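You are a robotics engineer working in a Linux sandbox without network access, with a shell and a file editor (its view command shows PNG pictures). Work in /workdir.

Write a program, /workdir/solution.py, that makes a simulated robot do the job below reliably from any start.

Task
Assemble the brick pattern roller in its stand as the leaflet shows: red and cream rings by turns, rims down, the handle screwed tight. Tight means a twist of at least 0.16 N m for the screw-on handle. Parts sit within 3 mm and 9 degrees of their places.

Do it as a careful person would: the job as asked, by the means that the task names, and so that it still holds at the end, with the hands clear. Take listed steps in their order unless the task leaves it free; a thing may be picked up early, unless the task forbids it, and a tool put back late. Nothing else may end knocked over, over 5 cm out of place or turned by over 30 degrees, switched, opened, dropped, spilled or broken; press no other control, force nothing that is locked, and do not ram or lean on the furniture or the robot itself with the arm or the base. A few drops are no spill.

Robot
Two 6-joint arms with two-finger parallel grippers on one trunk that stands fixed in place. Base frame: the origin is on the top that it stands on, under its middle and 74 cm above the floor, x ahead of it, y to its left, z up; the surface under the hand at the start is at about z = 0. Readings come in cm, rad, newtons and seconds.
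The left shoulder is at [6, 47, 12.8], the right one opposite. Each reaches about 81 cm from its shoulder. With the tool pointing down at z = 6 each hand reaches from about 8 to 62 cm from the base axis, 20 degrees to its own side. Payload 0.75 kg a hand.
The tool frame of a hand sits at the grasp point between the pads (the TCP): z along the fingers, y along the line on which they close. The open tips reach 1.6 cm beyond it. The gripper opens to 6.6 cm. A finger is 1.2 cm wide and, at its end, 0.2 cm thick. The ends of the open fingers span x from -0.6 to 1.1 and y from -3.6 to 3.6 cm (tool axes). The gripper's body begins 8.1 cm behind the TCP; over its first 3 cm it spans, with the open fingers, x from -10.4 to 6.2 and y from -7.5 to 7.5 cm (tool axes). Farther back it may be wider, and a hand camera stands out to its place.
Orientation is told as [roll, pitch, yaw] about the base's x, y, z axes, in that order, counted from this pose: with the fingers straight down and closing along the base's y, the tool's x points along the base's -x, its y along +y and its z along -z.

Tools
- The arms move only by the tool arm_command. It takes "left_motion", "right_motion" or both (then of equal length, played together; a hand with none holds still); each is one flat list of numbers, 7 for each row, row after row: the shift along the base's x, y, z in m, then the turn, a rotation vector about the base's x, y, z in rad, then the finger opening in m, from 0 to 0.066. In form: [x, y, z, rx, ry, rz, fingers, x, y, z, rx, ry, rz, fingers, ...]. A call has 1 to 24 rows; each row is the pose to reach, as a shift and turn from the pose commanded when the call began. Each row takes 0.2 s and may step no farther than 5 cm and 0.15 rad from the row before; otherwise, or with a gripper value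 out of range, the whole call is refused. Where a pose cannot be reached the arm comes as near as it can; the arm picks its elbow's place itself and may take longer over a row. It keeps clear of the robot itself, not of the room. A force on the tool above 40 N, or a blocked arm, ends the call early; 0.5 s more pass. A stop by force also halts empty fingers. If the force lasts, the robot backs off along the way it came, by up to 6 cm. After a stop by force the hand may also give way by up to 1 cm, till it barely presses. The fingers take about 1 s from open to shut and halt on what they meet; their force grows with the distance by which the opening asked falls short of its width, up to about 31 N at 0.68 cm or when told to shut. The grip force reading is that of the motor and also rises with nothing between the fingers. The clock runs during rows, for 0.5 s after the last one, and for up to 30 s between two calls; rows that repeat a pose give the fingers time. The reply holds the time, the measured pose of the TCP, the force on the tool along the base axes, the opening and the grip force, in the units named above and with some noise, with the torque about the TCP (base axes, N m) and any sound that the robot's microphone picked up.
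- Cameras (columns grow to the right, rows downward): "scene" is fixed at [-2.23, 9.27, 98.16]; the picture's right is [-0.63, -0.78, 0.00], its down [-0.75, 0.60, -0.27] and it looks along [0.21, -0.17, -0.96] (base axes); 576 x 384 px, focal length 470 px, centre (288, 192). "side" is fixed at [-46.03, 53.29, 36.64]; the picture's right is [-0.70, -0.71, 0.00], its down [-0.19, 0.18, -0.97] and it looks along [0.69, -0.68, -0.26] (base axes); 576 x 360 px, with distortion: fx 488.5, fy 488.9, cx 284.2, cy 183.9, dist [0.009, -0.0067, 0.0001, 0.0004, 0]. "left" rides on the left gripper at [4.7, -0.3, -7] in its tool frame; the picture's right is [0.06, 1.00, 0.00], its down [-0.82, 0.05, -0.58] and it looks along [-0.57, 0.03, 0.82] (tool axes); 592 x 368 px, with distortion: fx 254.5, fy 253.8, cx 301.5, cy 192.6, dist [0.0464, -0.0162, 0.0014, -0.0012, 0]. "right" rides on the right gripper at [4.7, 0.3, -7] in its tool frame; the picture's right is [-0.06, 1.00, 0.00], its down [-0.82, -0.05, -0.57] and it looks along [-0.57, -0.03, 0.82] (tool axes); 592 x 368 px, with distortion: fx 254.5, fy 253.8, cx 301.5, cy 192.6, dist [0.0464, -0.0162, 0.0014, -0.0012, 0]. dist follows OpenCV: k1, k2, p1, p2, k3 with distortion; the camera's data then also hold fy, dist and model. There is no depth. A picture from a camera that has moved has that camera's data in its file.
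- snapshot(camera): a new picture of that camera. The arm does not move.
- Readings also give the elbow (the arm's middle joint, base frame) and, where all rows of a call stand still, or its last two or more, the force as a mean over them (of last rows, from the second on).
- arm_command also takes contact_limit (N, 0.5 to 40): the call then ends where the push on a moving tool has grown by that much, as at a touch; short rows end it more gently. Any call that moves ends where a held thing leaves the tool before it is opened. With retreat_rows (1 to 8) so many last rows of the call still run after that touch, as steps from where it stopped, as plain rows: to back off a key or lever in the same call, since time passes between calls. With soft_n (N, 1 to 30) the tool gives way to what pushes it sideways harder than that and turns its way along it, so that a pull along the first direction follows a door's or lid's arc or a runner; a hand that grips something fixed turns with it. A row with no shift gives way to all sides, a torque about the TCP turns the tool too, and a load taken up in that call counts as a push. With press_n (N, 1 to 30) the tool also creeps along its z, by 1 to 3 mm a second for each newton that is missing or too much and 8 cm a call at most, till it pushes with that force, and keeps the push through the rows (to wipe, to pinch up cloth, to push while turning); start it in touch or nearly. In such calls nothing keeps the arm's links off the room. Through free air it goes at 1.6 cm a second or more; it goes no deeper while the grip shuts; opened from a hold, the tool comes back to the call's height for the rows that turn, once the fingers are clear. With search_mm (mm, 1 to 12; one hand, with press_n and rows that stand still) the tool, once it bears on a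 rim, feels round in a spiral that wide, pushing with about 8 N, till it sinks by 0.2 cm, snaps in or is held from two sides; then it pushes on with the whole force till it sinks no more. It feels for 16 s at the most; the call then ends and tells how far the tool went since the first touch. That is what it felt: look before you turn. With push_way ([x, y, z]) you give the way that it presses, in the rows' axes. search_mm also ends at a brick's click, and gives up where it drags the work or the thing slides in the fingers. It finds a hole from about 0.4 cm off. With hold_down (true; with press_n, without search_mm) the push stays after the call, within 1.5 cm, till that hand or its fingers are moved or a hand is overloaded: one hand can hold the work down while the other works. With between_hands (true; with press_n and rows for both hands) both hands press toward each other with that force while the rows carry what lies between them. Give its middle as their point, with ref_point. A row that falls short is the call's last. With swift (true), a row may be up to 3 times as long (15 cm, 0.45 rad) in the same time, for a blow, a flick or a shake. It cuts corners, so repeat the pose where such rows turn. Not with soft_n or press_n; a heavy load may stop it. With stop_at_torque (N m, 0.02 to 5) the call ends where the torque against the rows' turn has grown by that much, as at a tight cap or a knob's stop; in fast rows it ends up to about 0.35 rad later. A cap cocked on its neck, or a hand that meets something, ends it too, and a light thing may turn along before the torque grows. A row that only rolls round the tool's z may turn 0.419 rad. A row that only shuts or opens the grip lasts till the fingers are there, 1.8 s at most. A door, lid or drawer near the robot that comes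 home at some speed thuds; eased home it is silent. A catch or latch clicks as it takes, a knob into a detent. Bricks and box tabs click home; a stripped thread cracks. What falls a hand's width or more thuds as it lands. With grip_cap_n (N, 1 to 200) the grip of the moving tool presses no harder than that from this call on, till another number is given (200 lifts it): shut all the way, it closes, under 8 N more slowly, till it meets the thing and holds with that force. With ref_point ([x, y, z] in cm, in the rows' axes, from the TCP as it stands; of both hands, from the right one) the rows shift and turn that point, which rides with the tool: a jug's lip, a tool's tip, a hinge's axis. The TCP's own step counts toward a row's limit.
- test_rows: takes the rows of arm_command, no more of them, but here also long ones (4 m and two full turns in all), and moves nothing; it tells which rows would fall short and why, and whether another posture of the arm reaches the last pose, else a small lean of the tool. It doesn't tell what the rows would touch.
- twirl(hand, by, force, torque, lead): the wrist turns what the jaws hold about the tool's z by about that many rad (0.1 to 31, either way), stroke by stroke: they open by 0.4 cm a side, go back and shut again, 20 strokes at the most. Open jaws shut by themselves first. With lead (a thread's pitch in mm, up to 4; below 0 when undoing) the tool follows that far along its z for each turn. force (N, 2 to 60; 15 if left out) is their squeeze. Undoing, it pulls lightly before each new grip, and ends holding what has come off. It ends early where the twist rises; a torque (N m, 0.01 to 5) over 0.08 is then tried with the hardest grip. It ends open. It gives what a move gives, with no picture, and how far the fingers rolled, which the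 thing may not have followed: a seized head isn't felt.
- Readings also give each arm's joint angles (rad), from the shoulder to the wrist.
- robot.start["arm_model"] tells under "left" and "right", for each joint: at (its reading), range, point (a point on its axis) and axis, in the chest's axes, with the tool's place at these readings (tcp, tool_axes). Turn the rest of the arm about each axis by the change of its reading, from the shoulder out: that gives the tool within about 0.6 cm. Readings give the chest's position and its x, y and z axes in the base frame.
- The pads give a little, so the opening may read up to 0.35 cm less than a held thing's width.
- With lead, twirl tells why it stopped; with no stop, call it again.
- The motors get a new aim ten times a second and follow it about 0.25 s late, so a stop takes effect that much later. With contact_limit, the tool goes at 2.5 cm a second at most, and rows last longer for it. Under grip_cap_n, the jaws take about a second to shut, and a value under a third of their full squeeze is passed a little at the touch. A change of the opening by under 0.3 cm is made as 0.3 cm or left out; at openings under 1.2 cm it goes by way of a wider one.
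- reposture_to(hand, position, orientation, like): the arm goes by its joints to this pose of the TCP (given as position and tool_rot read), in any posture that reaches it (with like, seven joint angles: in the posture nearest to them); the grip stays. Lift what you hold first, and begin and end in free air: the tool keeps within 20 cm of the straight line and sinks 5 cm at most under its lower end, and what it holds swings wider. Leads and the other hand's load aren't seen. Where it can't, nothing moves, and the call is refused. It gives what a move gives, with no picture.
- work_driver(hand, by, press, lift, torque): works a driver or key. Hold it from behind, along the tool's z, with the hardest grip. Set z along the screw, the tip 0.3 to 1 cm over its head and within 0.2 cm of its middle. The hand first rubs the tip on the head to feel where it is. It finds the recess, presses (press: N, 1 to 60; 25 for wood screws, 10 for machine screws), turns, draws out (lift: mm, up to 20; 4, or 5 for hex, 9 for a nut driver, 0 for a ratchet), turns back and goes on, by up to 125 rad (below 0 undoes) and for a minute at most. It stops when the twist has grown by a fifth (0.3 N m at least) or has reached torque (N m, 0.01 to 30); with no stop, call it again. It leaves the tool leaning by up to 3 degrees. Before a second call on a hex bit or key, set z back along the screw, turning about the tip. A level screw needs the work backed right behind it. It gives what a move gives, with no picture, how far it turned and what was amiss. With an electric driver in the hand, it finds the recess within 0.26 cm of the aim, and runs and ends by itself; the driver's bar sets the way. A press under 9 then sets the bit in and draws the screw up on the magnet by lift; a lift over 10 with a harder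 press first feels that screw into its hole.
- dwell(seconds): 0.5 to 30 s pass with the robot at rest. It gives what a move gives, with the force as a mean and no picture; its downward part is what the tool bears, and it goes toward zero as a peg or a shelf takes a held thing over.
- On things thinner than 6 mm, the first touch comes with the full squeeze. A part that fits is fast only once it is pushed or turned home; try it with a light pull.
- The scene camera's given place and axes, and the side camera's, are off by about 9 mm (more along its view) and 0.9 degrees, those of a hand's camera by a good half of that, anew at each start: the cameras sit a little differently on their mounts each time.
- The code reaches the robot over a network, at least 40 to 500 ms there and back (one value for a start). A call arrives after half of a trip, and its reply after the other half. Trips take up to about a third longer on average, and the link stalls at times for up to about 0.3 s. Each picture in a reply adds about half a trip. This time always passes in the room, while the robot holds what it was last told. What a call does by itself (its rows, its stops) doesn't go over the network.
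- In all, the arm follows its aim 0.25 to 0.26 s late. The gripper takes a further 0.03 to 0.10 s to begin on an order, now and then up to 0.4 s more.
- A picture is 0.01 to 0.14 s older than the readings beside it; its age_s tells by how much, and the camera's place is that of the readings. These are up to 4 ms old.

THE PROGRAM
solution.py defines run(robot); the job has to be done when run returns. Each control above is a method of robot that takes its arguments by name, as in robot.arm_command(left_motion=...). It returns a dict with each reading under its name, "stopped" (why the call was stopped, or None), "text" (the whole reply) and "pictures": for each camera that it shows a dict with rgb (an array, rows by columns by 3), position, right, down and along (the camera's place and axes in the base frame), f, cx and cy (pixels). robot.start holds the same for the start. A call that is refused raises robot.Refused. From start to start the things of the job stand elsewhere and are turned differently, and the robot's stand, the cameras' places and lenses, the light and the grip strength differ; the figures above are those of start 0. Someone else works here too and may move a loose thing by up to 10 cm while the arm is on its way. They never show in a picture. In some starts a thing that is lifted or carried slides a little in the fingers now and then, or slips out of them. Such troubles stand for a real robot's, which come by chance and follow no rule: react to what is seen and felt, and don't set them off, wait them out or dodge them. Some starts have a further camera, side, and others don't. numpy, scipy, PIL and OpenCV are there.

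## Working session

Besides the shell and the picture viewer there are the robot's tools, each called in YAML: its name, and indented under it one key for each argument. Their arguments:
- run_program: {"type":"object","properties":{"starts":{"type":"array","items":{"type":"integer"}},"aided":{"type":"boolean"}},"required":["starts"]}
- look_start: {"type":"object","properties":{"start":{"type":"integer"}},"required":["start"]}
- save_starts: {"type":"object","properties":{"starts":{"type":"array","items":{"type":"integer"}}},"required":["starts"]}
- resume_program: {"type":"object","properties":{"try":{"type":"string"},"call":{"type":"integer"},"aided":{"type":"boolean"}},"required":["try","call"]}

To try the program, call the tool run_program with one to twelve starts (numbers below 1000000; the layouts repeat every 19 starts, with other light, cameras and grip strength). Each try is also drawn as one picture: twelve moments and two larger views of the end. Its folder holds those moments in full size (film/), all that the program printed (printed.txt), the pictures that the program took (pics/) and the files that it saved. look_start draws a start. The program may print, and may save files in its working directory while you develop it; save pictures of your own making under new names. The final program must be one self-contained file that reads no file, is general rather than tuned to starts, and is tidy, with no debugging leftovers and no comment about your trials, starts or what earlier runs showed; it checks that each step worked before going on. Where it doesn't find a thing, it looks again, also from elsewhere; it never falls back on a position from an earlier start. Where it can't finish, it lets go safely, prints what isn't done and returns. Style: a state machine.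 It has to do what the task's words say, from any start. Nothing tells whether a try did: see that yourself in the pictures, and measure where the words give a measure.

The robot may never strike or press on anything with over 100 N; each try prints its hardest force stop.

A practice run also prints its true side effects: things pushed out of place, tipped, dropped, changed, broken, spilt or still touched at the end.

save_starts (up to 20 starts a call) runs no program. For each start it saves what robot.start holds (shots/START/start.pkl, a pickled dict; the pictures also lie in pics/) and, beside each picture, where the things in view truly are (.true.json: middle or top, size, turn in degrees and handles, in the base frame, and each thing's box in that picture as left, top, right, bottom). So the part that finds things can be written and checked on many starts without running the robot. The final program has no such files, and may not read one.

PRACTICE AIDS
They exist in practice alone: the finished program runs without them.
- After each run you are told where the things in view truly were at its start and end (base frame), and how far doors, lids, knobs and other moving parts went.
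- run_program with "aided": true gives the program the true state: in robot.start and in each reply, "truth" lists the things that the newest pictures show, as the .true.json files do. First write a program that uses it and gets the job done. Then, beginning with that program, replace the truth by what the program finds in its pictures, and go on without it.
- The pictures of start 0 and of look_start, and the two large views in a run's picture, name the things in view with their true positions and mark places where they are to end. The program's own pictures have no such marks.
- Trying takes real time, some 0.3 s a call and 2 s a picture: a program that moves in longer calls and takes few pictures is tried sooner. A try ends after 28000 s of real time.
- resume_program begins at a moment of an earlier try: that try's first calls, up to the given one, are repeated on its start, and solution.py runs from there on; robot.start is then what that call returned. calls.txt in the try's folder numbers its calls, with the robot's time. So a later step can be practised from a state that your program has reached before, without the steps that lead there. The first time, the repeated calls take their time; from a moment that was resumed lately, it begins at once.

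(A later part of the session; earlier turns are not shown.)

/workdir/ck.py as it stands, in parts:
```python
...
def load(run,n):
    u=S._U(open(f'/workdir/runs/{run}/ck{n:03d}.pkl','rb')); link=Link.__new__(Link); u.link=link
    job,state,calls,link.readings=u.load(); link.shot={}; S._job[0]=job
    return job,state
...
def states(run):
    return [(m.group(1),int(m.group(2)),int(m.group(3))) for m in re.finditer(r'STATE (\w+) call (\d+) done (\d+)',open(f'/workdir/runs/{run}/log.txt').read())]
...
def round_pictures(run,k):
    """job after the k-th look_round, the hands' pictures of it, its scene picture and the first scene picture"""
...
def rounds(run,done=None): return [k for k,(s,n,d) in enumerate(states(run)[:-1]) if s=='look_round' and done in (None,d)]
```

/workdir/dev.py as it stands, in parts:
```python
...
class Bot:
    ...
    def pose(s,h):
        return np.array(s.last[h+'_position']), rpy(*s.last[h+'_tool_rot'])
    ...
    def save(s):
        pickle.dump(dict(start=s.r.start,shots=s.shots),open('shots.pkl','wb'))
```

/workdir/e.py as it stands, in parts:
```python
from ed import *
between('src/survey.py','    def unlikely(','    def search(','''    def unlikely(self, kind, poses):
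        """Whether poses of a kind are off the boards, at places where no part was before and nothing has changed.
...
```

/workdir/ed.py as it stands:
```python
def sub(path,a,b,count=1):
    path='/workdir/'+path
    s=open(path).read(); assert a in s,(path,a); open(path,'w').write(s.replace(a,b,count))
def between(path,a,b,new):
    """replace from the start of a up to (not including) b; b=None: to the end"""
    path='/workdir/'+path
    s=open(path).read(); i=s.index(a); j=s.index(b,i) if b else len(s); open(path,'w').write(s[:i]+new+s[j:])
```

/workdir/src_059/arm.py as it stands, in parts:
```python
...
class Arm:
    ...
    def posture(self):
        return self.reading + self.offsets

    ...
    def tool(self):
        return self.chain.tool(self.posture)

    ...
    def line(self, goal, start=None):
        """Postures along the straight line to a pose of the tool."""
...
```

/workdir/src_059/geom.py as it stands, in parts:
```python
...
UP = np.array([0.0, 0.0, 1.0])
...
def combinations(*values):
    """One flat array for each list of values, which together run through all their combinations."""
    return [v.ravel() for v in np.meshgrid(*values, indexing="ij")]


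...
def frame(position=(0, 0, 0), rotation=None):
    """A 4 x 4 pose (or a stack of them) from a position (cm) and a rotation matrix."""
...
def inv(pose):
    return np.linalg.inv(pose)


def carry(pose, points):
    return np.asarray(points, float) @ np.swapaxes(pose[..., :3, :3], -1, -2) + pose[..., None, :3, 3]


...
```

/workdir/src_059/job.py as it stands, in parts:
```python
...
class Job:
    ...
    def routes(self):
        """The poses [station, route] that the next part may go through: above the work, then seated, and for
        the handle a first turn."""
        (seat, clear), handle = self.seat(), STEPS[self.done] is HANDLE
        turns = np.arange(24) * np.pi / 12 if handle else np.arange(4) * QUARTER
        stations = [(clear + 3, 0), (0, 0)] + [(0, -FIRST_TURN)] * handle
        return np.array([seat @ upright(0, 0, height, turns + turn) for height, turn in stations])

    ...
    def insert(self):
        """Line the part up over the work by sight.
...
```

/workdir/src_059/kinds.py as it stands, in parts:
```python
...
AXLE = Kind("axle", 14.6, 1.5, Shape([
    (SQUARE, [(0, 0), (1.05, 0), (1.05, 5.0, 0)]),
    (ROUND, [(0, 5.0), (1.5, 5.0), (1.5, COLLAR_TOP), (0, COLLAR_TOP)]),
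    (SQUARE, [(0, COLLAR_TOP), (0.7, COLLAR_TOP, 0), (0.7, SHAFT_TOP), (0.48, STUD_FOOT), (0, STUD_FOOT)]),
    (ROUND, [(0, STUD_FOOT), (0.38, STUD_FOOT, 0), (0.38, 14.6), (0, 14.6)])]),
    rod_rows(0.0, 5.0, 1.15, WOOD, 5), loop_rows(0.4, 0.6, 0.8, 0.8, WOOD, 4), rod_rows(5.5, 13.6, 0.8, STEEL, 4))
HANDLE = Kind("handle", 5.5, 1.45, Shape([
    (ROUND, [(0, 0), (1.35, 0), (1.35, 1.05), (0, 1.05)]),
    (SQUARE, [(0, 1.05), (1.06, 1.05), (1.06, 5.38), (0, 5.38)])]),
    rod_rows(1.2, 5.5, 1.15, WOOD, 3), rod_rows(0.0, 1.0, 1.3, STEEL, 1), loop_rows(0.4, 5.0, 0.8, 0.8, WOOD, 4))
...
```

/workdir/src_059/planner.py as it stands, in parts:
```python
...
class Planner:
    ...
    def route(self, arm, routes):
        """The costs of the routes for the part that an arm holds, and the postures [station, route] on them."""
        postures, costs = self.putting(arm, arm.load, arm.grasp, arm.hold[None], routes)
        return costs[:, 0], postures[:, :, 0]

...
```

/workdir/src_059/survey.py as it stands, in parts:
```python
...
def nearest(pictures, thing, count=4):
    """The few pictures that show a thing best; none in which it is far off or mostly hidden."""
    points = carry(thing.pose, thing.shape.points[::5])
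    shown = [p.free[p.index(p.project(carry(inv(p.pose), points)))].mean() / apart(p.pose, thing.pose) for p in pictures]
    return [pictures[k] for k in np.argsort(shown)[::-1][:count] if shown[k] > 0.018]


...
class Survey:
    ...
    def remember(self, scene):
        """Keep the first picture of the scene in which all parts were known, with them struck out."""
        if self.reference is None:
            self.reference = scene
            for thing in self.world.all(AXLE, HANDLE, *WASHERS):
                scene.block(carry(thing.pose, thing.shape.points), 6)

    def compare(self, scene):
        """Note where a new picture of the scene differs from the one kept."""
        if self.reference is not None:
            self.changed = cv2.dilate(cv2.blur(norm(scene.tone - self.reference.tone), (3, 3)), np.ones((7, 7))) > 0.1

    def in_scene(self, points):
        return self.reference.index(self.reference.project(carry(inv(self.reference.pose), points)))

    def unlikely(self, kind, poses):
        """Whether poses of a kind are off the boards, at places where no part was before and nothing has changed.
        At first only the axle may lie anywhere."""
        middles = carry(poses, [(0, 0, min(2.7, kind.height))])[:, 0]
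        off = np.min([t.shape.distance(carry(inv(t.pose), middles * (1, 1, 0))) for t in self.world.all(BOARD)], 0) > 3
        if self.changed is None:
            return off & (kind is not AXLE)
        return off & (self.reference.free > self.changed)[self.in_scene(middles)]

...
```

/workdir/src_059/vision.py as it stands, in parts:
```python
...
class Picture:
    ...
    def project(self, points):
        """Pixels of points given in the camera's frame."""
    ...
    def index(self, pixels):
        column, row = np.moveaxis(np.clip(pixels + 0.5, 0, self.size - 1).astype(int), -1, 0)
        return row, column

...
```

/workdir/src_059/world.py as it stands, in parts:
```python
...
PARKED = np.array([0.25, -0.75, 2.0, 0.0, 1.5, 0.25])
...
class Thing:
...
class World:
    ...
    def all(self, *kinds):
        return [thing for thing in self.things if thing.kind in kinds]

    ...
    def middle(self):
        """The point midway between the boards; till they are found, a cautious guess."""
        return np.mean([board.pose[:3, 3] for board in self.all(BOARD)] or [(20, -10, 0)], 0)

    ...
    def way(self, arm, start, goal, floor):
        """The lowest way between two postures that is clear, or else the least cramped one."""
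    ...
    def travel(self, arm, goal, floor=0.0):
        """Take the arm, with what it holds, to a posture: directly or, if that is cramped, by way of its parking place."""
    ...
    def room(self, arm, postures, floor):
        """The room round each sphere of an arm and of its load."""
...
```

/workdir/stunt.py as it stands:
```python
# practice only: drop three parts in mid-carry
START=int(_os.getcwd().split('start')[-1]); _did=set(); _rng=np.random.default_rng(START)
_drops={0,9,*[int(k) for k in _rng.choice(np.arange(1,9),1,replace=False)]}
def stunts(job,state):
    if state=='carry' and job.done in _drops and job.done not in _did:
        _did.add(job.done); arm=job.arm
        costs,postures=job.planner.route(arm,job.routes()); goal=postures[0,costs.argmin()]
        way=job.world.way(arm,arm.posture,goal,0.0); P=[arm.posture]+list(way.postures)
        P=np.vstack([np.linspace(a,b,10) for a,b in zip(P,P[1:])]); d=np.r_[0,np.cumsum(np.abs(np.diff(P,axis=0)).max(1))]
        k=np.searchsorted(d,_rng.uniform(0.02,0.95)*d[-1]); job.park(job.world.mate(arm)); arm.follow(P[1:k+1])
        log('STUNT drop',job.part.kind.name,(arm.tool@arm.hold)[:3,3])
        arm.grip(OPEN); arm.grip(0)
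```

```bash
cd /workdir && mv stunt.py stunt_tmp_off.py; grep -E "TROUBLE|plan |look handle|part \* handle|gripped" runs/059_start6036/log.txt | awk '$1>1400' | sed 's/  */ /g' | cut -c1-150 | head -60; ls runs/059_start6036/o*pick* | tail -14
```

```text
1405 plan end disc 4.6 right lean 20 [ 25.336 -19.357 0.889] [ 0.871 0.268 1.735 0.118 1.432 -2.826]
1430 gripped 4.72
1456 TROUBLE the end disc slipped out of the fingers -> check
1468 TROUBLE the end disc is not to be seen on the work -> look_round
1557 part * handle 1.07 0.56 [ 11.3 -28.3 0.8] 0
1557 plan end disc 4.9 right lean 20 [ 25.338 -19.318 0.966] [ 1.144 0.206 1.828 -0.243 1.344 2.608]
1594 gripped 4.72
1661 plan handle 3.6 right lean 15 [ 11.315 -28.299 0.803] [ 1.171 -0.706 2.601 0.117 1.008 -0.453]
1671 look handle 1.24 0.69 [-0.073 0.239 0.002 -0.012 0.002 -0. ]
1674 look handle 1.26 0.72 [ 0.131 0.011 -0.236 -0.057 -0.01 0.006]
1678 gripped 2.09
1698 TROUBLE the handle slipped out of the fingers -> check
1709 TROUBLE the handle is not to be seen on the work -> look_round
1922 part * handle 0.82 0.56 [ 50.5 -53.1 1.3] 90
1922 plan handle 10.0 right lean 75 [ 50.539 -53.101 1.346] [-0.046 0.075 2.032 -0.247 0.756 -0.042]
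1959 look handle 1.24 0.69 [-2.183 0.334 -1.131 0.027 -0.1 -0.228]
1962 look handle 1.01 0.55 [-0.029 0.102 -0.572 -0.03 0.225 0.005]
1966 gripped 0.0
1970 TROUBLE the fingers missed the handle -> look_round
2160 part * handle 0.84 0.47 [ 47.8 -54.2 0.2] 7
2160 plan handle 3.6 right lean 10 [ 47.798 -54.212 0.168] [-0.051 0.159 1.829 -0.243 1.024 1.569]
2195 look handle 0.93 0.53 [ 0.804 1.122 0.01 0.032 -0.028 0.025]
2198 look handle 0.84 0.48 [ 0.083 0.026 -0.132 0.015 0.002 -0.004]
2200 TROUBLE the handle is not as it was seen -> look_round
2461 TROUBLE no handle is within sight and reach -> look_round
2709 part * handle 0.85 0.51 [ 47.5 -53.2 0.2] 7
2709 plan handle 3.6 right lean 10 [ 47.505 -53.153 0.159] [-0.317 0.291 1.644 0.287 1.27 -2.106]
2743 look handle 0.77 0.44 [ 0.987 -0.172 -0.126 0.054 -0.085 -0.088]
2745 TROUBLE the handle is not as it was seen -> look_round
2994 part * handle 0.87 0.61 [ 47.3 -52.1 2.4] 99
2994 plan handle 9.5 right lean 80 [ 47.264 -52.125 2.362] [-0.388 0.443 1.474 0.289 1.402 0.959]
3030 look handle 1.20 0.73 [ 0.842 2.241 0.434 0.008 0.083 -0.051]
3032 look handle 1.07 0.64 [-0.092 0.174 -0.226 0.013 0.007 -0.682]
3034 TROUBLE the handle is not as it was seen -> choose
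3034 TROUBLE no handle is within sight and reach -> look_round
3331 part * handle 0.93 0.51 [ 47.2 -53.1 0.2] 7
3331 plan handle 4.7 right lean 15 [ 47.243 -53.139 0.169] [-0.004 0.341 1.566 -0.223 1.332 -1.617]
3366 look handle 1.29 0.73 [ 0.841 -0.748 0.705 0.025 -0.06 0.016]
3369 look handle 1.17 0.71 [ 1.031 -0.738 0.326 -0.009 -0.059 -0.001]
3372 gripped 0.0
3376 TROUBLE the fingers missed the handle -> look_round
3464 part * handle 0.89 0.63 [ 28. -26.4 2.2] 84
3464 plan handle 13.7 right lean 80 [ 27.984 -26.403 2.167] [ 1.167 0.167 1.924 -0.277 1.499 -1.975]
3503 look handle 1.16 0.66 [ 0.126 -1.024 0.011 -0.099 -0.133 0.261]
3505 TROUBLE the handle is not as it was seen -> choose
3505 TROUBLE no handle is within sight and reach -> look_round
3828 part * handle 0.77 0.47 [ 48.6 -61.6 0.5] 1
3828 plan handle 4.4 right lean 25 [ 48.643 -61.629 0.54 ] [-0.455 0.095 1.964 0.342 0.72 -0.758]
3860 look handle 0.79 0.46 [-0.183 0.216 -0.235 0.048 0.018 0.062]
3862 TROUBLE the handle is not as it was seen -> look_round
4176 part * handle 0.82 0.60 [ 53.8 -56.4 1.4] 86
4176 plan handle 8.7 right lean 50 [ 53.848 -56.406 1.381] [ 0.301 0.254 2.055 -1.155 0.814 -0.308]
4213 look handle 1.05 0.58 [-0.773 -0.012 0.089 -0.017 0.035 0.131]
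4216 look handle 1.12 0.59 [ 0.763 -0.349 -0.253 -0.006 -0.007 -0.285]
4218 TROUBLE the handle is not as it was seen -> choose
4218 plan handle 9.9 right lean 70 [ 54.098 -56.573 1.499] [ 0.045 0.2 1.894 -0.445 0.724 -1.287]
4220 look handle 1.17 0.66 [-0.345 -0.241 -0.848 -0.001 0.014 0.144]
4222 look handle 1.12 0.63 [ 0.202 0.095 -0.232 0.004 -0.045 0.889]
4224 TROUBLE the handle is not as it was seen -> choose
4224 plan handle 12.7 right lean 50 [ 54.205 -57.658 1.659] [ 0.204 0.246 1.997 -1.044 0.81 2.584]
runs/059_start6036/o102_pick.jpg
runs/059_start6036/o103_pick.jpg
runs/059_start6036/o104_pick.jpg
runs/059_start6036/o105_pick.jpg
runs/059_start6036/o106_pick.jpg
runs/059_start6036/o107_pick.jpg
runs/059_start6036/o108_pick.jpg
runs/059_start6036/o109_pick.jpg
runs/059_start6036/o110_pick.jpg
runs/059_start6036/o111_pick.jpg
runs/059_start6036/o112_pick.jpg
runs/059_start6036/o113_pick.jpg
runs/059_start6036/o114_pick.jpg
runs/059_start6036/o115_pick.jpg
```

```bash
cd /workdir && awk '/STUNT/{f=1} f' runs/059_start6039/log.txt | grep -v "   miss \|  pic \|part  " | sed 's/  */ /g' | cut -c1-170 | sed -n 20,85p; sed -n 268,400p solution.py >/dev/null; grep -n "def carry(self" -A60 src/job.py
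```

```text
171 board [(1.5, ([ 19.729, -18.482])), (1.31, ([20.886, 21.364])), (0.6, ([ 19.543, -26.711])), (0.57, ([ 27.162, -18.697])), (0.56, ([ 19.988, -10.021]))]
171 stand [(1.42, ([16.234, 1.942])), (0.52, ([14.529, 2.482])), (0.53, ([ 39.608, -21.16 ])), (0.42, ([ 52.203, -23.388])), (0.48, ([ 43.963, -21.754]))]
171 leaflet [(2.22, ([45.302, 6.058, 13.802])), (1.21, ([64.807, 3.44 , 13.011])), (0.93, ([ 65.126, -38.074, 13.764])), (0.83, ([42.794, -6.161, 15.524]))]
171 travel left height 0 margin 0.00 True [ 1.021 -0.089 1.79 0.102 1.604 0.016]
176 travel left height 0 margin 0.00 True [ 1.274 -0.033 1.764 -0.088 1.61 0.184]
178 travel left height 0 margin 0.00 True [0.531 0.17 1.36 0.037 1.852 0.329]
182 travel left height 0 margin 0.00 True [ 0.587 0.339 1.253 0.078 1.875 -0.471]
185 travel left height 25 margin 0.00 True [ 1.169 0.174 1.408 -0.174 1.602 0.085]
189 travel left height 0 margin 0.00 True [ 0.431 -0.498 2.223 0.449 1.332 -1.576]
193 travel left height 25 margin 0.00 True [ 1.313 -0.324 1.993 -0.174 1.094 -1.299]
198 travel left height 0 margin 0.00 True [ 1.192 0.353 1.184 -0.005 1.669 -1.542]
200 travel left height 0 margin 0.00 True [0.935 0.183 1.407 0.335 1.812 0.17 ]
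206 travel left height 0 margin 0.00 True [ 0.25 -0.75 2. 0. 1.5 0.25]
210 travel right height 0 margin 0.00 True [ 1.007 -0.195 1.845 0.21 1.526 0.258]
213 travel right height 0 margin 0.00 True [ 0.669 0.34 1.278 0.277 1.966 -1.124]
217 travel right height 0 margin 0.00 True [ 0.608 -0.338 2.034 0.065 1.278 0.511]
222 travel right height 0 margin 0.00 True [0.651 0.284 1.208 0.186 1.912 0.2 ]
225 travel right height 0 margin 0.00 True [ 1.004 0.599 0.815 0.026 1.909 -0.226]
228 travel right height 0 margin 0.00 True [1.191 0.05 1.644 0.143 1.491 0.333]
231 travel right height 0 margin 0.00 True [ 1.085 -0.348 2.074 0.299 1.107 -0.312]
234 travel right height 0 margin 0.00 True [1.204 0.127 1.488 0.193 1.49 0.047]
236 travel right height 0 margin 0.00 True [ 1.096 0.347 1.152 0.106 1.865 -0.737]
240 travel right height 0 margin 0.00 True [ 0.25 -0.75 2. 0. 1.5 0.25]
245 leaflet [(2.2, ([45.248, 6.789, 13.783])), (1.54, ([46.534, 21.062, 13.472])), (1.35, ([44.283, -5.107, 13.909])), (0.94, ([ 40.293, -28.506, 13.577]))]
245 holder [0.45, 0.19, 0.24, 0.16]
245 part * axle 1.09 0.68 [ 43.7 -13.3 1.9] 94
245 part * cream ring 1.43 0.66 [30.3 26.6 1.2] 2
245 part * red ring 1.38 0.65 [19.7 28.9 0.8] 6
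245 part * handle 1.37 0.77 [ 11.7 -22.7 0.8] 1
245 part * end disc 1.37 0.65 [ 11.9 -13.7 0.9] 3
245 part * cream ring 1.26 0.56 [32.1 18.6 1.1] 1
245 part * end disc 1.25 0.57 [ 25.9 -13.9 0.9] 1
245 part * cream ring 1.24 0.54 [21.9 17. 1.1] 6
245 part * red ring 1.24 0.58 [10. 19.5 1. ] 4
245 part * red ring 1.15 0.52 [12.1 26.3 1. ] 1
245 STATE choose call 109 done 0
245 STATE pick call 109 done 0
245 plan axle 9.8 right lean 40 [ 43.688 -13.302 1.857] [ 0.112 0.458 1.823 1.065 1.174 -2.221]
245 travel right height 0 margin 0.00 True [ 0.112 0.458 1.823 1.065 1.174 -2.221]
282 look axle 1.20 0.76 [-0.514 0.018 0.413 -0.018 0.026 -0.019]
284 settle 0 [-0.169 -0.186 -0.018 0.003 0.002 -0.011]
284 look axle 1.19 0.77 [-0.027 -0.083 -0.094 -0.001 0.004 -0.009]
287 settle 0 [-0.026 -0.148 0.099 -0.001 0. -0.001]
287 at grasp [-0.026 -0.148 0.099 -0.001 0. -0.001]
289 gripped 1.34
291 STATE inspect call 118 done 0
291 slid? 0.50 0.48 [ 0.203 0.166 -1.174 -0.005 -0.029 -0.036]
291 in hand 0.50 [ 0.241 0.109 -0.387 -0.013 -0.032 -0.009] width 1.34
291 STATE carry call 119 done 0
291 route 2.6734729807438624
291 travel right height 36 margin -2.67 False [1.146 0.81 0.654 0.606 1.979 1.201]
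291 travel right height 36 margin -2.18 False [ 0.25 -0.75 2. 0. 1.5 0.25]
291 travel right height 0 margin 0.00 True [1.146 0.81 0.654 0.606 1.979 1.201]
291 TROUBLE the way to the stand is blocked -> find_stand
291 STATE find_stand call 119 done 0
291 travel right height 36 margin -2.18 False [ 0.25 -0.75 2. 0. 1.5 0.25]
291 travel right height 36 margin -2.18 False [ 0.25 -0.75 2. 0. 1.5 0.25]
291 travel right height 0 margin 0.00 True [ 0.25 -0.75 2. 0. 1.5 0.25]
291 stand [(1.42, ([16.236, 1.941])), (0.62, ([ 38.933, -21.322])), (0.48, ([14.391, 3.121])), (0.37, ([57.664, 35.367])), (0.39, ([9.559, 8.726]))]
291 STATE carry call 120 done 0
291 route 4.412737531294471
291 travel right height 36 margin -2.67 False [1.14 0.807 0.662 0.615 1.984 1.206]
291 travel right height 36 margin -2.18 False [ 0.25 -0.75 2. 0. 1.5 0.25]
291 travel right height 0 margin 0.00 True [1.14 0.807 0.662 0.615 1.984 1.206]
291 TROUBLE the way to the stand is blocked -> find_stand
291 STATE find_stand call 120 done 0
351:    def carry(self):
352-        """Take the part to above the work, and the other hand to where it can watch."""
353-        arm, routes = self.arm, self.routes()
354-        costs, postures = self.planner.route(arm, routes)
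355-        log('route', costs.min())  # DEV
356-        if costs.min() > DEAR or len(self.setbacks) >= self.setbacks_when_taken + SAME_HOLD:
357-            return self.trouble("the %s can't be put on as it is held" % self.part.kind.name, "set_down")
358-        self.turn = yaw_of(inv(self.seat()[0]) @ routes[1, costs.argmin()])
359-        above = postures[0, costs.argmin()]
360-        near = np.abs(above - arm.posture).max() < 0.5
361-        if not ((near or self.park(self.world.mate(arm))) and self.world.travel(arm, above)):
362-            return self.trouble("the way to the stand is blocked", "find_stand")
363-        self.watch(postures[:, costs.argmin()])
364-        return "insert"
365-
366-    def watch(self, postures, round_by=0.0):
367-        """Take the free hand to where it sees the work from the side, clear of some postures of the other."""
368-        watcher, (seat, clear) = self.world.mate(self.arm), self.seat()
369-        wish = (0, 0.5, 0, 24) + CHANCE.normal(size=4) * (0.15, 0.15, 0.3, 1) * (len(self.setbacks) > 1)
370-        posture = self.world.viewpoint(watcher, raised(seat, clear - 1)[:3, 3], wish, round_by, floor=7, other=postures)
371-        watcher.opening, self.watched_from = OPEN, round_by
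372-        if posture is not None and np.abs(posture - watcher.posture).max() > 0.1:
373-            self.world.travel(watcher, posture)
374-
375-    def side_picture(self):
376-        picture = self.world.mate(self.arm).picture()
377-        for hull in Fingers(self.arm.width).hulls():
378-            picture.block(carry(self.arm.tool, hull), 3)
379-        return picture
380-
381-    def find_work(self, picture):
382-        """Fit the roller, or the bare stand, in one picture: its pose, its support and its information."""
383-        stand, screen = self.world.one(STAND), (self.part.shape, self.part.pose)
384-        whole = stand.shape.joined(self.roller.shape, SOCKET_FLOOR) if self.done else stand.shape
385-        pose, support, information = seek([picture], whole, stand.pose, LOOSE, [screen])
386-        log('  work %.2f' % support, step_between(stand.pose, pose))  # DEV
387-        self.shown = [(whole, pose, [screen])]  # DEV
388-        if self.done:
389-            pose, _, information = fit([picture], self.roller.shape, pose @ inv(stand.pose) @ self.roller.pose,
390-                                       (0.1, 0.1, 0.1, 0.015, 0.015, 0.03), [(stand.shape, pose), screen])
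391-        return pose, support, information
392-
393-    def sight(self, picture):
394-        """A list of the step from where the held part should be beside the work to where it is, with its
395-        information, if a picture shows both."""
396-        work, part = self.work()[-1], self.part
397-        pose, support, information = self.find_work(picture)
398-        expected = pose @ inv(work.pose) @ part.pose
399-        held, borne, own = seek([picture], part.shape, expected, LOOSE, [(work.shape, pose)])
400-        lever, ray = adjoint(inv(expected) @ pose), np.r_[(inv(expected) @ picture.pose)[:3, 3], 0, 0, 0]
401-        scatter = (np.linalg.inv(own) + lever @ np.linalg.inv(information) @ lever.T + np.outer(ray, ray) * 0.02 ** 2
402-                   + np.diag(np.repeat((0.05, 0.012), 3) ** 2))
403-        log('  sight %.2f %.2f' % (support, borne), step_between(expected, held), np.sqrt(np.diag(scatter)))  # DEV
404-        show('sight', picture, *self.shown, (part.shape, held, [(work.shape, pose)]))  # DEV
405-        return [(step_between(expected, held), np.linalg.inv(scatter))] if support > 0.45 and borne > 0.35 else []
406-
407-    def sight_work(self, expectation, own):
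408-        """Place the work anew from what is expected, the holding hand's own picture and one from the free hand;
409-        where that leaves doubt, or after setbacks, it also looks from another side. False if they don't show the work."""
410-        arm, part = self.arm, self.part
411-        sights = [expectation] + self.sight(own) + self.sight(self.side_picture())
```

```bash
cd /workdir && awk '/could not be laid/{f=1} f' runs/059_start6039/log.txt | grep -v "   miss \|  pic \|part  " | sed 's/  */ /g' | cut -c1-150 | head -12; sed -n 35,167p src/world.py; sed -n 272,350p src/job.py
```

```text
291 TROUBLE the axle could not be laid down -> set_down
291 STATE set_down call 125 done 0
291 spots 4392 80 [(12.854356681839178, 436), (12.990484071915196, 366), (13.004207098002393, 448)] [[ 0. 0. 1. ] [ 38. -26.286 0.15 ]]
291 travel right height 36 margin -2.47 True [0.241 0.199 1.714 0.634 1.484 1.143]
291 travel right height 36 margin -2.18 False [ 0.25 -0.75 2. 0. 1.5 0.25]
291 travel right height 0 margin 0.00 True [0.241 0.199 1.714 0.634 1.484 1.143]
336 slid? 0.46 0.60 [ 0.246 -0.051 2.148 -0.001 -0.021 0.008]
336 in hand 0.60 [ 0.246 -0.051 2.148 -0.001 -0.021 0.008] width 1.34
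342 STATE choose call 131 done 0
342 STATE pick call 131 done 0
342 plan axle 7.1 right lean 25 [ 38. -26.286 0.15 ] [ 0.596 -0.219 2.158 -0.044 0.768 0.097]
342 travel right height 20 margin 0.00 True [ 0.596 -0.219 2.158 -0.044 0.768 0.097]
class World:
    """What is known of the things on the table, and how much room they leave for the arms."""

    def __init__(self, arms):
        self.arms, self.things = arms, []

    def all(self, *kinds):
        return [thing for thing in self.things if thing.kind in kinds]

    def one(self, kind):
        return next(iter(self.all(kind)), None)

    @property
    def middle(self):
        """The point midway between the boards; till they are found, a cautious guess."""
        return np.mean([board.pose[:3, 3] for board in self.all(BOARD)] or [(20, -10, 0)], 0)

    def screens(self, but):
        """The shapes and poses of the other things near one, which may hide it."""
        return [(t.shape, t.pose) for t in self.things
                if t is not but and t.kind is not BOARD and apart(t.pose, but.pose) < 14 + t.kind.radius]

    def ground(self, points):
        """Height of the flat surface (table, board or the stand's plate) under points."""
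        height = np.zeros(points.shape[:-1])
        for thing in self.all(BOARD, STAND):
            top = thing.shape.solids[0][3] + 0.02
            local = carry(inv(thing.pose), points.reshape(-1, 3)) * (1, 1, 0) + (0, 0, top / 2)
            height[(thing.shape.distance(local) < 0).reshape(height.shape)] = top
        return height

    def distance(self, points, ignore=()):
        """How far points are from the table, the walls, the robot's fixed parts and the things."""
        flat, middle = points.reshape(-1, 3), self.middle
        result = np.minimum(flat[:, 2], ROOM_ASIDE - np.abs(flat[:, 1] - middle[1]))
        solids = [(t.shape, t.pose) for t in self.things if t not in ignore]
        solids += [(MAST, np.eye(4)), (CORNER, frame(middle + CORNER_AT))]
        solids += [(SHOULDER_BASE, frame(arm.chain.shoulder * (1, 1, 0))) for arm in self.arms]
        for shape, pose in solids:
            local = carry(inv(pose), flat)
            near = np.all((local > shape.low - 7) & (local < shape.high + 7), axis=1)
            result[near] = np.minimum(result[near], shape.distance(local[near]))
        for leaflet in self.all(LEAFLET):
            depth = carry(LEAFLET_ON_TABLE @ inv(leaflet.pose), flat)[:, 0]
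            result = np.minimum(result, WALL_BEHIND_LEAFLET - depth)
        return result.reshape(points.shape[:-1])

    def gaps(self, arm, postures, opening, ignore=(), other=None, floor=0.0):
        """The room round each of an arm's spheres. other: postures of the other arm, if not its present one."""
        middles, radii = arm.spheres(postures, opening)
        room = np.minimum(self.distance(middles, ignore + (arm.load,)), middles[..., 2] - floor)
        elbow = arm.chain.links(postures)[0]
        for share in (0.3, 0.55):
            upper = arm.chain.shoulder + share * (elbow - arm.chain.shoulder)
            room[..., :-4] = np.minimum(room, norm(middles - upper[..., None, :]) - 6)[..., :-4]
        mate = self.mate(arm)
        for posture in [mate.posture] if other is None else other:
            for middle, radius in zip(*mate.spheres(posture, OPEN)):
                if radius > 0.5:
                    room = np.minimum(room, norm(middles - middle) - radius - 1.5)
        return room - radii

    def mate(self, arm):
        return self.arms[1 - self.arms.index(arm)]

    def rate(self, arm, poses, opening, **surroundings):
        """For tool poses: the postures that reach them, and what speaks against them (inf: won't do)."""
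        postures, reach = arm.chain.solve(poses)
        slack, bend = arm.chain.slack(postures - arm.offsets), postures[..., 4]
        able = (slack > 0) & (reach > 0.7)
        cost = np.where(able, ramp(slack, 0.15, 0) + 2 * (ramp(slack, 0.04, 0) + ramp(reach, 3, 0.7) + ramp(bend, 0.6, 0.2))
                        + 0.3 * np.abs(postures[..., 3]) + 0.1 * np.abs(postures[..., 5]), np.inf)
        for posture in arm.shunned:
            cost += ramp(np.abs(postures - posture).max(-1), 0.45, 0.15)
        if able.any():
            gaps = self.gaps(arm, postures[able], opening, **surroundings)
            cost[able] += np.where(gaps.min(-1) > 0, (ramp(gaps, 1.5, 0) ** 2).sum(-1), np.inf)
        return postures, cost

    def viewpoint(self, arm, target, wish, round_by=0.0, **surroundings):
        """A posture in which the arm's camera looks at a point, near to a wish for the hand's lean sideways,
        lean forward, roll (rad) and distance (cm). round_by takes the hand round the point, away from the trunk.
        None if there is no such posture."""
        change = np.array(combinations((-0.5, -0.25, 0, 0.25, 0.5), (-0.4, -0.2, 0, 0.2, 0.4, 0.6),
                                       (-1.0, -0.5, 0, 0.5, 1.0), (-3, 0, 4, 8, 14)))
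        side, lean, roll, distance = change + np.array(wish)[:, None]
        heading = np.arctan2(*(target - arm.chain.shoulder)[1::-1]) - round_by * np.sign(arm.chain.shoulder[1])
        axes = about_z(heading) @ about(0, side) @ about_y(-lean) @ about_z(roll) @ DOWNWARD
        sight = arm.mount[:3, 3] + distance[:, None] * (arm.mount[:3, :3] @ unit((0, -0.22, 1)))
        postures, cost = self.rate(arm, frame(target - (axes @ sight[..., None])[..., 0], axes), OPEN, **surroundings)
        cost += ((change.T / (0.25, 0.25, 0.5, 5)) ** 2).sum(1)
        return postures[cost.argmin()] if np.isfinite(cost.min()) else None

    def way(self, arm, start, goal, floor):
        """The lowest way between two postures that is clear, or else the least cramped one."""
        best = None
        for height in (0, 8, 12, 16, 20, 25, 30, 36):
            ends = []
            for end in (start, goal):
                tool = arm.chain.tool(end)
                ends.append([end] + (arm.line(raised(tool, height - tool[2, 3]), end) if height > tool[2, 3] + 1 else []))
            path = np.vstack([ends[0], np.linspace(ends[0][-1], ends[1][-1], 30), ends[1][::-1]])
            room, slack = self.room(arm, path, floor), arm.chain.slack(path - arm.offsets)
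            margin = (room - np.minimum(2.5, np.minimum(room[0], room[-1]) - 0.2)).min()
            margin = min(margin, 30 * (slack.min() - min(0, slack[0], slack[-1]) + 0.02), 0)
            if best is None or margin > best.margin + 0.05:
                best = Way(margin, margin == 0 or room.min() > -0.3, ends[0][1:] + ends[1][::-1])
            if margin == 0:
                break
        log('travel', arm.side, 'height', height, 'margin %.2f' % best.margin, best.passable, goal)  # DEV
        return best

    def travel(self, arm, goal, floor=0.0):
        """Take the arm, with what it holds, to a posture: directly or, if that is cramped, by way of its parking place."""
        legs = [self.way(arm, arm.posture, goal, floor)]
        if legs[0].margin < -0.5:
            detour = [self.way(arm, arm.posture, PARKED, floor), self.way(arm, PARKED, goal, floor)]
            legs = detour if min(leg.margin for leg in detour) > legs[0].margin + 0.5 else legs
        done = all(leg.passable for leg in legs)
        for leg in legs:
            done = done and arm.follow(leg.postures)
            arm.leads = LEADS.copy()
        arm.shunned += [goal] * (not done)
        return done

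    def room(self, arm, postures, floor):
        """The room round each sphere of an arm and of its load."""
        room = self.gaps(arm, postures, arm.width, floor=floor)
        if arm.load is None:
            return room
        kind = arm.load.kind
        core = np.outer(np.linspace(0, kind.height, 8), UP)
        return np.hstack([room, self.distance(carry(arm.chain.tool(postures) @ arm.hold, core), (arm.load,)) - kind.radius])
        return "inspect"

    def inspect(self):
        """See that the part is in the fingers, and for a ring, which way up."""
        part, picture, self.setbacks_when_taken = self.part, self.look_at_load(), len(self.setbacks)
        compare(self, [part])  # DEV
        if picture is None:
            return self.trouble("the %s is not to be seen in the fingers" % part.kind.name, "set_down")
        if self.shifting:
            return self.trouble("the %s lay awkwardly" % part.kind.name, "set_down")
        if part.kind in (RED_RING, CREAM_RING) and rim_up(picture, part):
            return self.trouble("the %s lay rim up" % part.kind.name, "turn_over")
        return "carry"

    def turn_over(self):
        """Pass the ring to the other hand, which takes it from its far side."""
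        giver, ring = self.arm, self.part
        plan, offer = self.planner.passing(giver)
        if not (np.isfinite(plan.cost) and self.park(plan.arm) and self.world.travel(giver, offer) and giver.holding):
            return self.trouble("the %s could not be held out" % ring.kind.name, "set_down")
        ring.pose = giver.tool @ giver.hold @ OVERTURNED
        failure, self.arm = self.reach(plan), giver
        if failure:
            return self.trouble("the %s could not be passed on" % ring.kind.name, "set_down")
        self.let_go()
        self.arm, plan.arm.load = plan.arm, ring
        return "inspect"

    def look_at_load(self):
        """Take a picture and see in it how the part lies in the fingers. None if it doesn't show the part."""
        arm, part = self.arm, self.part
        picture = arm.picture()
        arm.square_up()
        guess, spread = arm.tool @ arm.hold, np.repeat((0.2, 0.05), 3)
        pose, support, _ = seek([picture], part.shape, guess, spread)
        if support < 0.65 and part.kind not in WASHERS:    # a long part may have slid far along its axis
            slid = max((best_fit([picture], part.shape, guess @ frame(share * part.kind.height * UP), spread, tries=4)
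                        for share in np.linspace(-0.3, 0.15, 14)), key=lambda found: found[1])
            log('slid? %.2f %.2f' % (support, slid[1]), step_between(guess, slid[0]))  # DEV
            pose, support = slid[:2] if slid[1] > support + 0.1 else (pose, support)
        log('in hand %.2f' % support, step_between(arm.hold, inv(arm.tool) @ pose), 'width', arm.width)  # DEV
        if support < 0.5: show('hand', picture, (part.shape, pose))  # DEV
        if support < 0.3 or not arm.holding:
            return None
        part.pose, arm.hold = pose, inv(arm.tool) @ pose
        return picture

    def set_down(self):
        """Lay the held part on a free place, from which it can be taken to the work if there is one."""
        if self.lay_aside():
            return "choose"
        return self.trouble("the %s could not be laid down" % self.part.kind.name, "set_down")

    def lay_aside(self):
        arm, part, routes = self.arm, self.part, self.planner.spots(self.part)
        costs, postures = self.planner.route(arm, routes)
        standing = routes[1, :, 2, 2] > 0.9
        costs += 0.05 * apart(routes[1], part.pose) + 10 * standing * (part.kind is AXLE)
        options = []
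        for route in CHANCE.permutation(np.flatnonzero(costs < costs.min() + 4))[:80]:
            part.pose = routes[1, route]
            onward = self.planner.transfer(part, HOLDS[part.kind], self.routes())
            options.append((costs[route] + min(onward.cost, 100), route))
        log('spots', routes.shape[1], len(options), sorted(options)[:3], routes[1, min(options)[1]][:3, 2:].T if options else '')  # DEV
        if not (options and self.park(self.world.mate(arm)) and self.world.travel(arm, postures[0, min(options)[1]])):
            return False
        self.look_at_load()
        part.pose = routes[1, min(options)[1]]
        arm.slide(part.pose @ inv(arm.hold), free=False)
        self.let_go()
        return True

    def let_go(self):
        self.arm.load = None
        self.arm.grip(self.arm.grasp.opening)
        self.arm.back_off(4)

    # Putting it on
```

```bash
cd /workdir && export OMP_NUM_THREADS=1 && cat > t49.py <<'E'
from ck import *
run='059_start6036'
k=rounds(run,9)[0]
job,pics,scene,first=round_pictures(run,k); sv=job.survey; w=job.world
target=Thing(HANDLE,frame((19.5,0,1.3)))
tiles=[]
for p in nearest(pics,target,7)+[scene]:
    u=p.project(carry(inv(p.pose),[(19.5,0,4)]))[0]
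    im=np.pad(np.asarray(p.data['rgb']),((100,100),(100,100),(0,0)))
    x,y=int(u[0])+100,int(u[1])+100
    tiles.append(cv2.resize(im[y-80:y+80,x-80:x+80],None,fx=2.5,fy=2.5,interpolation=cv2.INTER_CUBIC))
while len(tiles)%4: tiles.append(np.zeros_like(tiles[0]))
Image.fromarray(np.vstack([np.hstack(tiles[i:i+4]) for i in range(0,len(tiles),4)])).save('/workdir/v/a.png')
for m,t in sorted(sv.found,key=lambda x:-x[0])[:8]: print(round(m,2),np.round(t.raw,2),t.pose[:3,3].round(1),t.pose[:3,2].round(2))
E
python t49.py
```

```text
0.82 [1.02 0.14 4.  ] [ 50.5 -53.1   1.3] [-0.99 -0.12  0.01]
0.78 [1.08 2.61 4.  ] [19.5  0.6  0.1] [0.05 0.07 1.  ]
0.69 [0.79 0.52 4.  ] [ 46.8 -55.7   0.2] [ 0.15 -0.02  0.99]
0.69 [0.99 0.67 4.  ] [ 48.6 -53.1   1.6] [ 0.98  0.15 -0.1 ]
0.59 [1.09 2.16 4.  ] [ 47.8 -60.    2.1] [-0.09  0.98 -0.15]
0.58 [0.78 0.25 4.  ] [19.6  1.   2.3] [-0.48 -0.87  0.07]
0.57 [0.77 0.   4.  ] [ 45.6 -57.6   2. ] [ 0.4   0.91 -0.13]
0.55 [0.87 1.19 4.  ] [ 46.9 -57.2   0.2] [-0.12  0.02  0.99]
```

View /workdir/v/a.png

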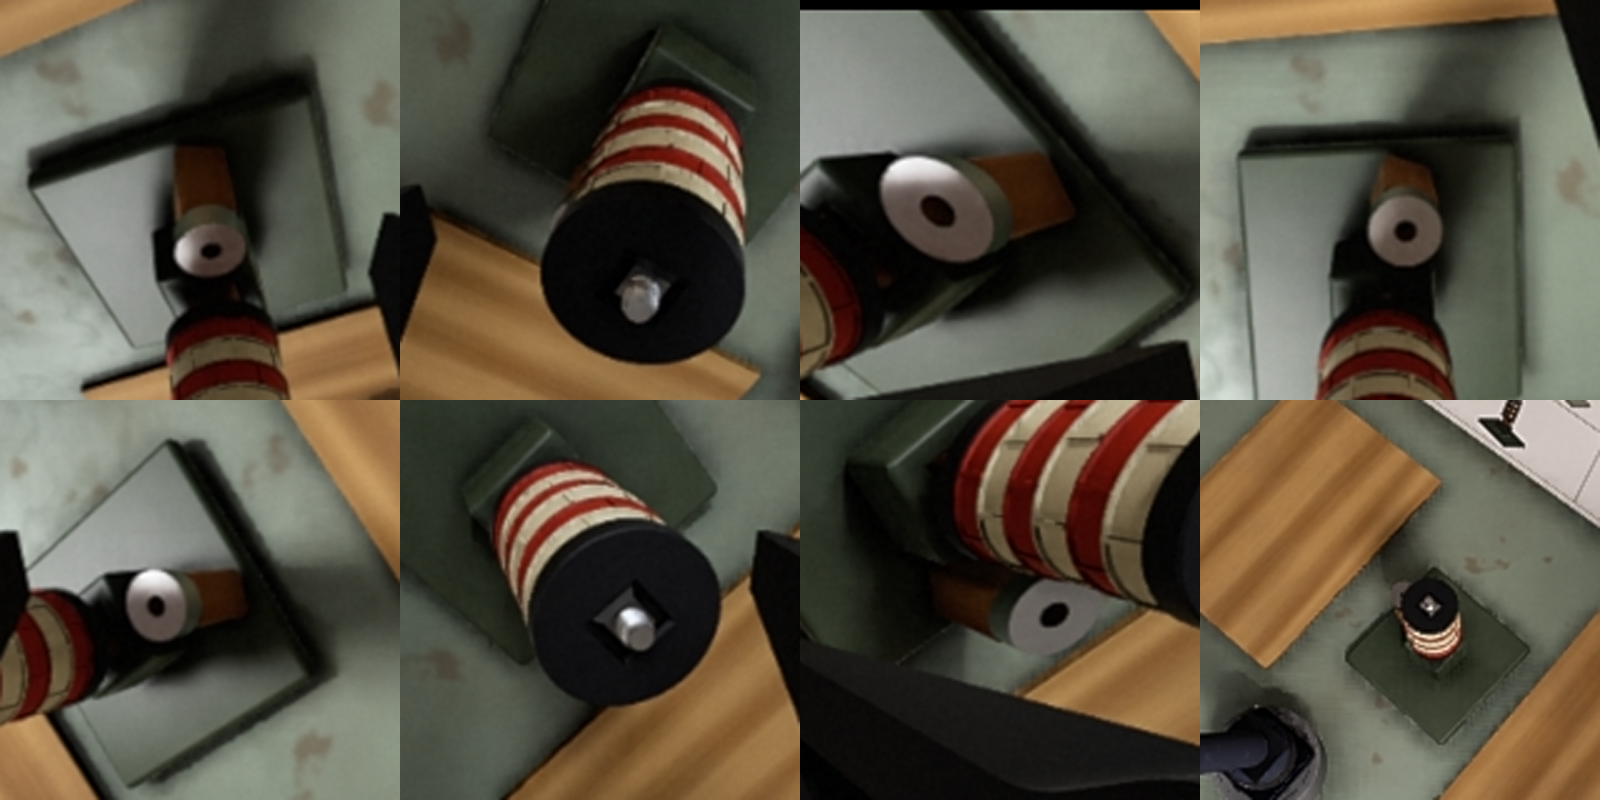

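```bash
cd /workdir && export OMP_NUM_THREADS=1 && cat > t50.py <<'E'
from ck import *
import glob
pts=np.array(combinations((-0.5,0,0.5),(-0.5,0,0.5),np.linspace(1.8,4.6,8))).T
def mottle(p,t):
    at=p.index(p.project(carry(inv(p.pose)@t.pose,pts)))
    r=p.redness[at].astype(float).reshape(9,8)
    return np.median(np.abs(np.diff(r,axis=1)))
rows=[]
for d in sorted(glob.glob('/workdir/runs/05[79]_start*')):
    run=os.path.basename(d); R=rounds(run)
    for k in [0]+(R[:2]+R[-3:] if len(R)>5 else R):
        try: job,pics,scene,first=round_pictures(run,k)
        except Exception as e: continue
        sv=job.survey; w=job.world
        for m,t in [(9,t) for t in w.all(AXLE,HANDLE) if t is not job.roller]+[(m,t) for m,t in sv.found if m>0.5 and t.kind in (AXLE,HANDLE) and t not in w.things and t.pose[1,3]<w.middle[1]-38 and t.pose[0,3]>w.middle[0]+22]:
            best=nearest(pics,t)
            if best: rows.append((np.median([mottle(p,t) for p in best]),run[4:],k,t.kind.name,round(m,2),t.pose[:3,3].round(0).tolist(), t.pose[1,3]<w.middle[1]-38 and t.pose[0,3]>w.middle[0]+22))
for flag in (False,True):
    v=np.array([r[0] for r in rows if r[-1]==flag]); print(flag,len(v),np.percentile(v,[0,5,25,50,75,95,100]).round(3))
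for r in sorted([r for r in rows if not r[-1]],reverse=True)[:8]: print(round(r[0],3),*r[1:])
print()
for r in sorted([r for r in rows if r[-1]])[:8]: print(round(r[0],3),*r[1:])
E
time python t50.py
```

```text
False 156 [0.003 0.005 0.008 0.011 0.015 0.023 0.037]
True 31 [0.015 0.02  0.028 0.039 0.053 0.117 0.127]
0.037 start6022 12 handle 9 [11.0, -23.0, 1.0] False
0.035 start6041 0 axle 9 [25.0, -23.0, 1.0] False
0.031 start6023 7 axle 9 [25.0, -19.0, 1.0] False
0.03 start6022 7 handle 9 [11.0, -23.0, 1.0] False
0.026 start6022 0 handle 9 [11.0, -23.0, 1.0] False
0.025 start6028 20 handle 9 [16.0, -28.0, 1.0] False
0.024 start6028 7 handle 9 [16.0, -28.0, 1.0] False
0.024 start6028 0 handle 9 [16.0, -28.0, 1.0] False

0.015 start6036 123 handle 0.58 [49.0, -54.0, 0.0] True
0.019 start6036 123 handle 0.62 [50.0, -53.0, 0.0] True
0.021 start6036 126 handle 0.54 [47.0, -53.0, 0.0] True
0.022 start6036 126 handle 0.53 [48.0, -57.0, 0.0] True
0.023 start6036 123 handle 9 [49.0, -62.0, 1.0] True
0.024 start6036 126 handle 0.61 [48.0, -52.0, 1.0] True
0.026 start6036 123 handle 0.51 [48.0, -52.0, 2.0] True
0.028 start6036 123 handle 0.54 [48.0, -52.0, 1.0] True
real	1m15.437s
user	1m7.251s
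sys	0m3.409s
```

```bash
cd /workdir && export OMP_NUM_THREADS=1 && sed -n 258,273p src/job.py && cat > t51.py <<'E'
from ck import *
job,state=load('059_start6039',119); w=job.world; arm=job.arm
costs,postures=job.planner.route(arm,job.routes()); goal=postures[0,costs.argmin()]
print(arm.tool[:3,3],arm.tool[:3,2],w.room(arm,arm.posture[None],0).round(1))
for name,to in (('back 6',arm.tool@frame(-6*UP)),('back 10',arm.tool@frame(-10*UP)),('toward base',frame((-8,0,4))@arm.tool)):
    via=arm.line(to)[-1]
    print(name,[(round(l.margin,2),l.passable) for l in (w.way(arm,arm.posture,via,0),w.way(arm,via,goal,0))])
E
python t51.py
```

```text
        if not plan.grasp.fits(arm.width, plan.hold):
            arm.grip(plan.grasp.opening)
            arm.back_off(APPROACH)
            return self.trouble("the fingers missed the %s" % part.kind.name, "look_round")
        arm.hold = inv(arm.tool) @ part.pose
        return None

    def pick(self):
        failure = self.reach(self.plan)
        if failure:
            return failure
        arm, part, (seat, clear) = self.arm, self.part, self.seat()
        offset, arm.load = (inv(seat) @ part.pose)[:3, 3], part
        arm.slide(raised(arm.tool, max(LIFT, (clear + 1.5 - offset[2]) * (norm(offset[:2]) < 2))))
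        return "inspect"

[ 44.979 -21.91    6.527] [-0.129  0.808 -0.575] [[ 5.4  5.   5.2  5.6  6.4  7.8  5.4  5.   5.2  5.6  6.   5.1  0.9  4.1  8.   9.3  4.7  6.4  6.5  4.1  3.1  7.9 12.4 19.3 21.2  1.4  2.1  3.6  4.4  4.3  4.2  4.1  4. ]]
back 6 [(0, True), (-1.12, True)]
back 10 [(0, True), (-2.1, False)]
toward base [(-2.67, False), (0, True)]
```

```bash
cd /workdir && export OMP_NUM_THREADS=1 && python - <<'E'
import sys; sys.path.insert(0,'/workdir')
from ed import *
between('src/world.py','''        """Take the arm, with what it holds, to a posture: directly''','''        done = all(leg.passable''','''        """Take the arm, with what it holds, to a posture: directly or, if that is cramped, by way of its parking
        place or after drawing back."""
        legs = [self.way(arm, arm.posture, goal, floor)]
        for via in (PARKED, arm.line(arm.tool @ frame(-6 * UP))[-1]):
            margin = min(leg.margin for leg in legs)
            if margin < -0.5:
                detour = [self.way(arm, arm.posture, via, floor), self.way(arm, via, goal, floor)]
                legs = detour if min(leg.margin for leg in detour) > margin + 0.5 else legs
''')
sub('src/survey.py','''            self.reference = scene
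''','''            self.reference, scene.free = scene, np.ones_like(scene.free)
''')
sub('src/survey.py','''at places where no part was before and nothing has changed.
        At first only''','''at places where no part was before and no change is seen.
        At first only''')
E
cat src/kinematics.py | sed -n 20,57p; python build.py && cat > t52.py <<'E'
from ck import *
job,state=load('059_start6039',119); w=job.world; arm=job.arm
costs,postures=job.planner.route(arm,job.routes()); goal=postures[0,costs.argmin()]
arm.follow=lambda P,**k: True
print(w.travel(arm,goal),out)
run='059_start6036'
for k in rounds(run,9)[:5]:
    job,pics,scene,first=round_pictures(run,k); sv=job.survey; w=job.world
    j0,_=load(run,states(run)[1][1]); sv.reference=sv.changed=None; sv.world=j0.world; sv.remember(first); sv.world=w; sv.compare(scene)
    F=sorted(sv.found,key=lambda x:-x[0])[:4]
    print(k,[(round(m,2),t.pose[:2,3].round().tolist(),bool(sv.unlikely(HANDLE,t.pose[None])[0])) for m,t in F])
E
python t52.py
```

```text
    def links(self, q):
        """The elbow, the wrist and the tool's pose."""
        waist = about_z(self.sense * q[..., 0])
        elbow = self.shoulder + waist @ about_y(q[..., 1]) @ self.upper
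        fore = waist @ about_y(q[..., 1] + q[..., 2])
        wrist = elbow + self.fore * fore[..., 2]
        axes = fore @ about_z(self.sense * q[..., 3]) @ about_y(q[..., 4]) @ about_z(self.sense * q[..., 5])
        return elbow, wrist, frame(wrist + self.hand * axes[..., 2], axes)

    def crook(self, q):
        """The top of the upper arm, where it bends forward to the elbow."""
        return self.shoulder + self.upper[2] * (about_z(self.sense * q[..., 0]) @ about_y(q[..., 1]))[..., 2]

    def tool(self, q):
        return self.links(q)[2]

    def solve(self, pose):
        """The posture that reaches a pose with the wrist bent forward, and the room left in the arm's reach."""
        to_wrist = pose[..., :3, 3] - self.hand * pose[..., :3, 2] - self.shoulder
        heading = np.arctan2(to_wrist[..., 1], to_wrist[..., 0])
        distance, upper = np.linalg.norm(to_wrist, axis=-1), np.linalg.norm(self.upper)
        bend = np.arccos(np.clip((distance ** 2 - upper ** 2 - self.fore ** 2) / (2 * upper * self.fore), -1, 1))
        lean = np.arccos(to_wrist[..., 2] / distance) - np.arctan2(self.fore * np.sin(bend),
                                                                    upper + self.fore * np.cos(bend))
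        crank = np.arctan2(self.upper[0], self.upper[2])
        rest = np.swapaxes(about_z(heading) @ about_y(lean + bend), -1, -2) @ pose[..., :3, :3]
        first, last = np.arctan2(rest[..., 1, 2], rest[..., 0, 2]), np.arctan2(rest[..., 2, 1], -rest[..., 2, 0])
        joints = [self.sense * heading, lean - crank, bend + crank,
                  self.sense * first, np.arccos(np.clip(rest[..., 2, 2], -1, 1)), self.sense * last]
        return np.stack(joints, -1), upper + self.fore - distance

    def posture(self, pose, like):
        """The posture for one pose that is nearest to another."""
        return like + wrap(self.solve(pose)[0] - like)

    def slack(self, q):
        """How far (rad) the posture is from the nearest end of a joint's usable range."""
        return np.minimum(q - self.limits[:, 0], self.limits[:, 1] - q).min(-1)
2160 lines
True ['travel right height 36 margin -2.67 False [1.146 0.81  0.654 0.606 1.979 1.201]', 'travel right height 36 margin -2.18 False [ 0.25 -0.75  2.    0.    1.5   0.25]', 'travel right height 0 margin 0.00 True [1.146 0.81  0.654 0.606 1.979 1.201]', 'travel right height 0 margin 0.00 True [ 0.097  0.412  1.741  1.015  1.293 -2.096]', 'travel right height 36 margin -1.12 True [1.146 0.81  0.654 0.606 1.979 1.201]']
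101 [(0.82, [51.0, -53.0], False), (0.78, [20.0, 1.0], False), (0.69, [47.0, -56.0], False), (0.69, [49.0, -53.0], False)]
104 [(0.84, [48.0, -54.0], False), (0.76, [48.0, -55.0], False), (0.71, [48.0, -57.0], False), (0.71, [27.0, -29.0], False)]
107 [(0.65, [48.0, -58.0], False), (0.6, [48.0, -52.0], False), (0.6, [57.0, -59.0], False), (0.6, [57.0, -59.0], False)]
109 [(0.85, [48.0, -53.0], False), (0.81, [49.0, -53.0], False), (0.72, [49.0, -62.0], False), (0.67, [48.0, -52.0], False)]
112 [(0.87, [47.0, -52.0], False), (0.75, [47.0, -53.0], False), (0.7, [55.0, -56.0], False), (0.69, [54.0, -56.0], False)]
```

```bash
cd /workdir && export OMP_NUM_THREADS=1 && cat > t53.py <<'E'
from ck import *
run='059_start6036'; tiles=[]
for k in rounds(run,9)[:2]:
    job,pics,scene,first=round_pictures(run,k); sv=job.survey; w=job.world
    j0,_=load(run,states(run)[1][1]); sv.reference=sv.changed=None; sv.world=j0.world; sv.remember(first); sv.world=w; sv.compare(scene)
    im=scene.rgb.copy().astype(float); im[~sv.changed]*=0.4; im[sv.reference.free==0]+=(0,0,70)
    im=im.clip(0,255).astype(np.uint8); r,c=sv.in_scene(np.array([[49,-54,1.]])); cv2.circle(im,(int(c[0]),int(r[0])),6,(255,0,0),2); tiles.append(im)
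Image.fromarray(np.hstack([first.rgb]+tiles)).save('/workdir/v/a.png')
E
python t53.py
```

```text
(no output)
```

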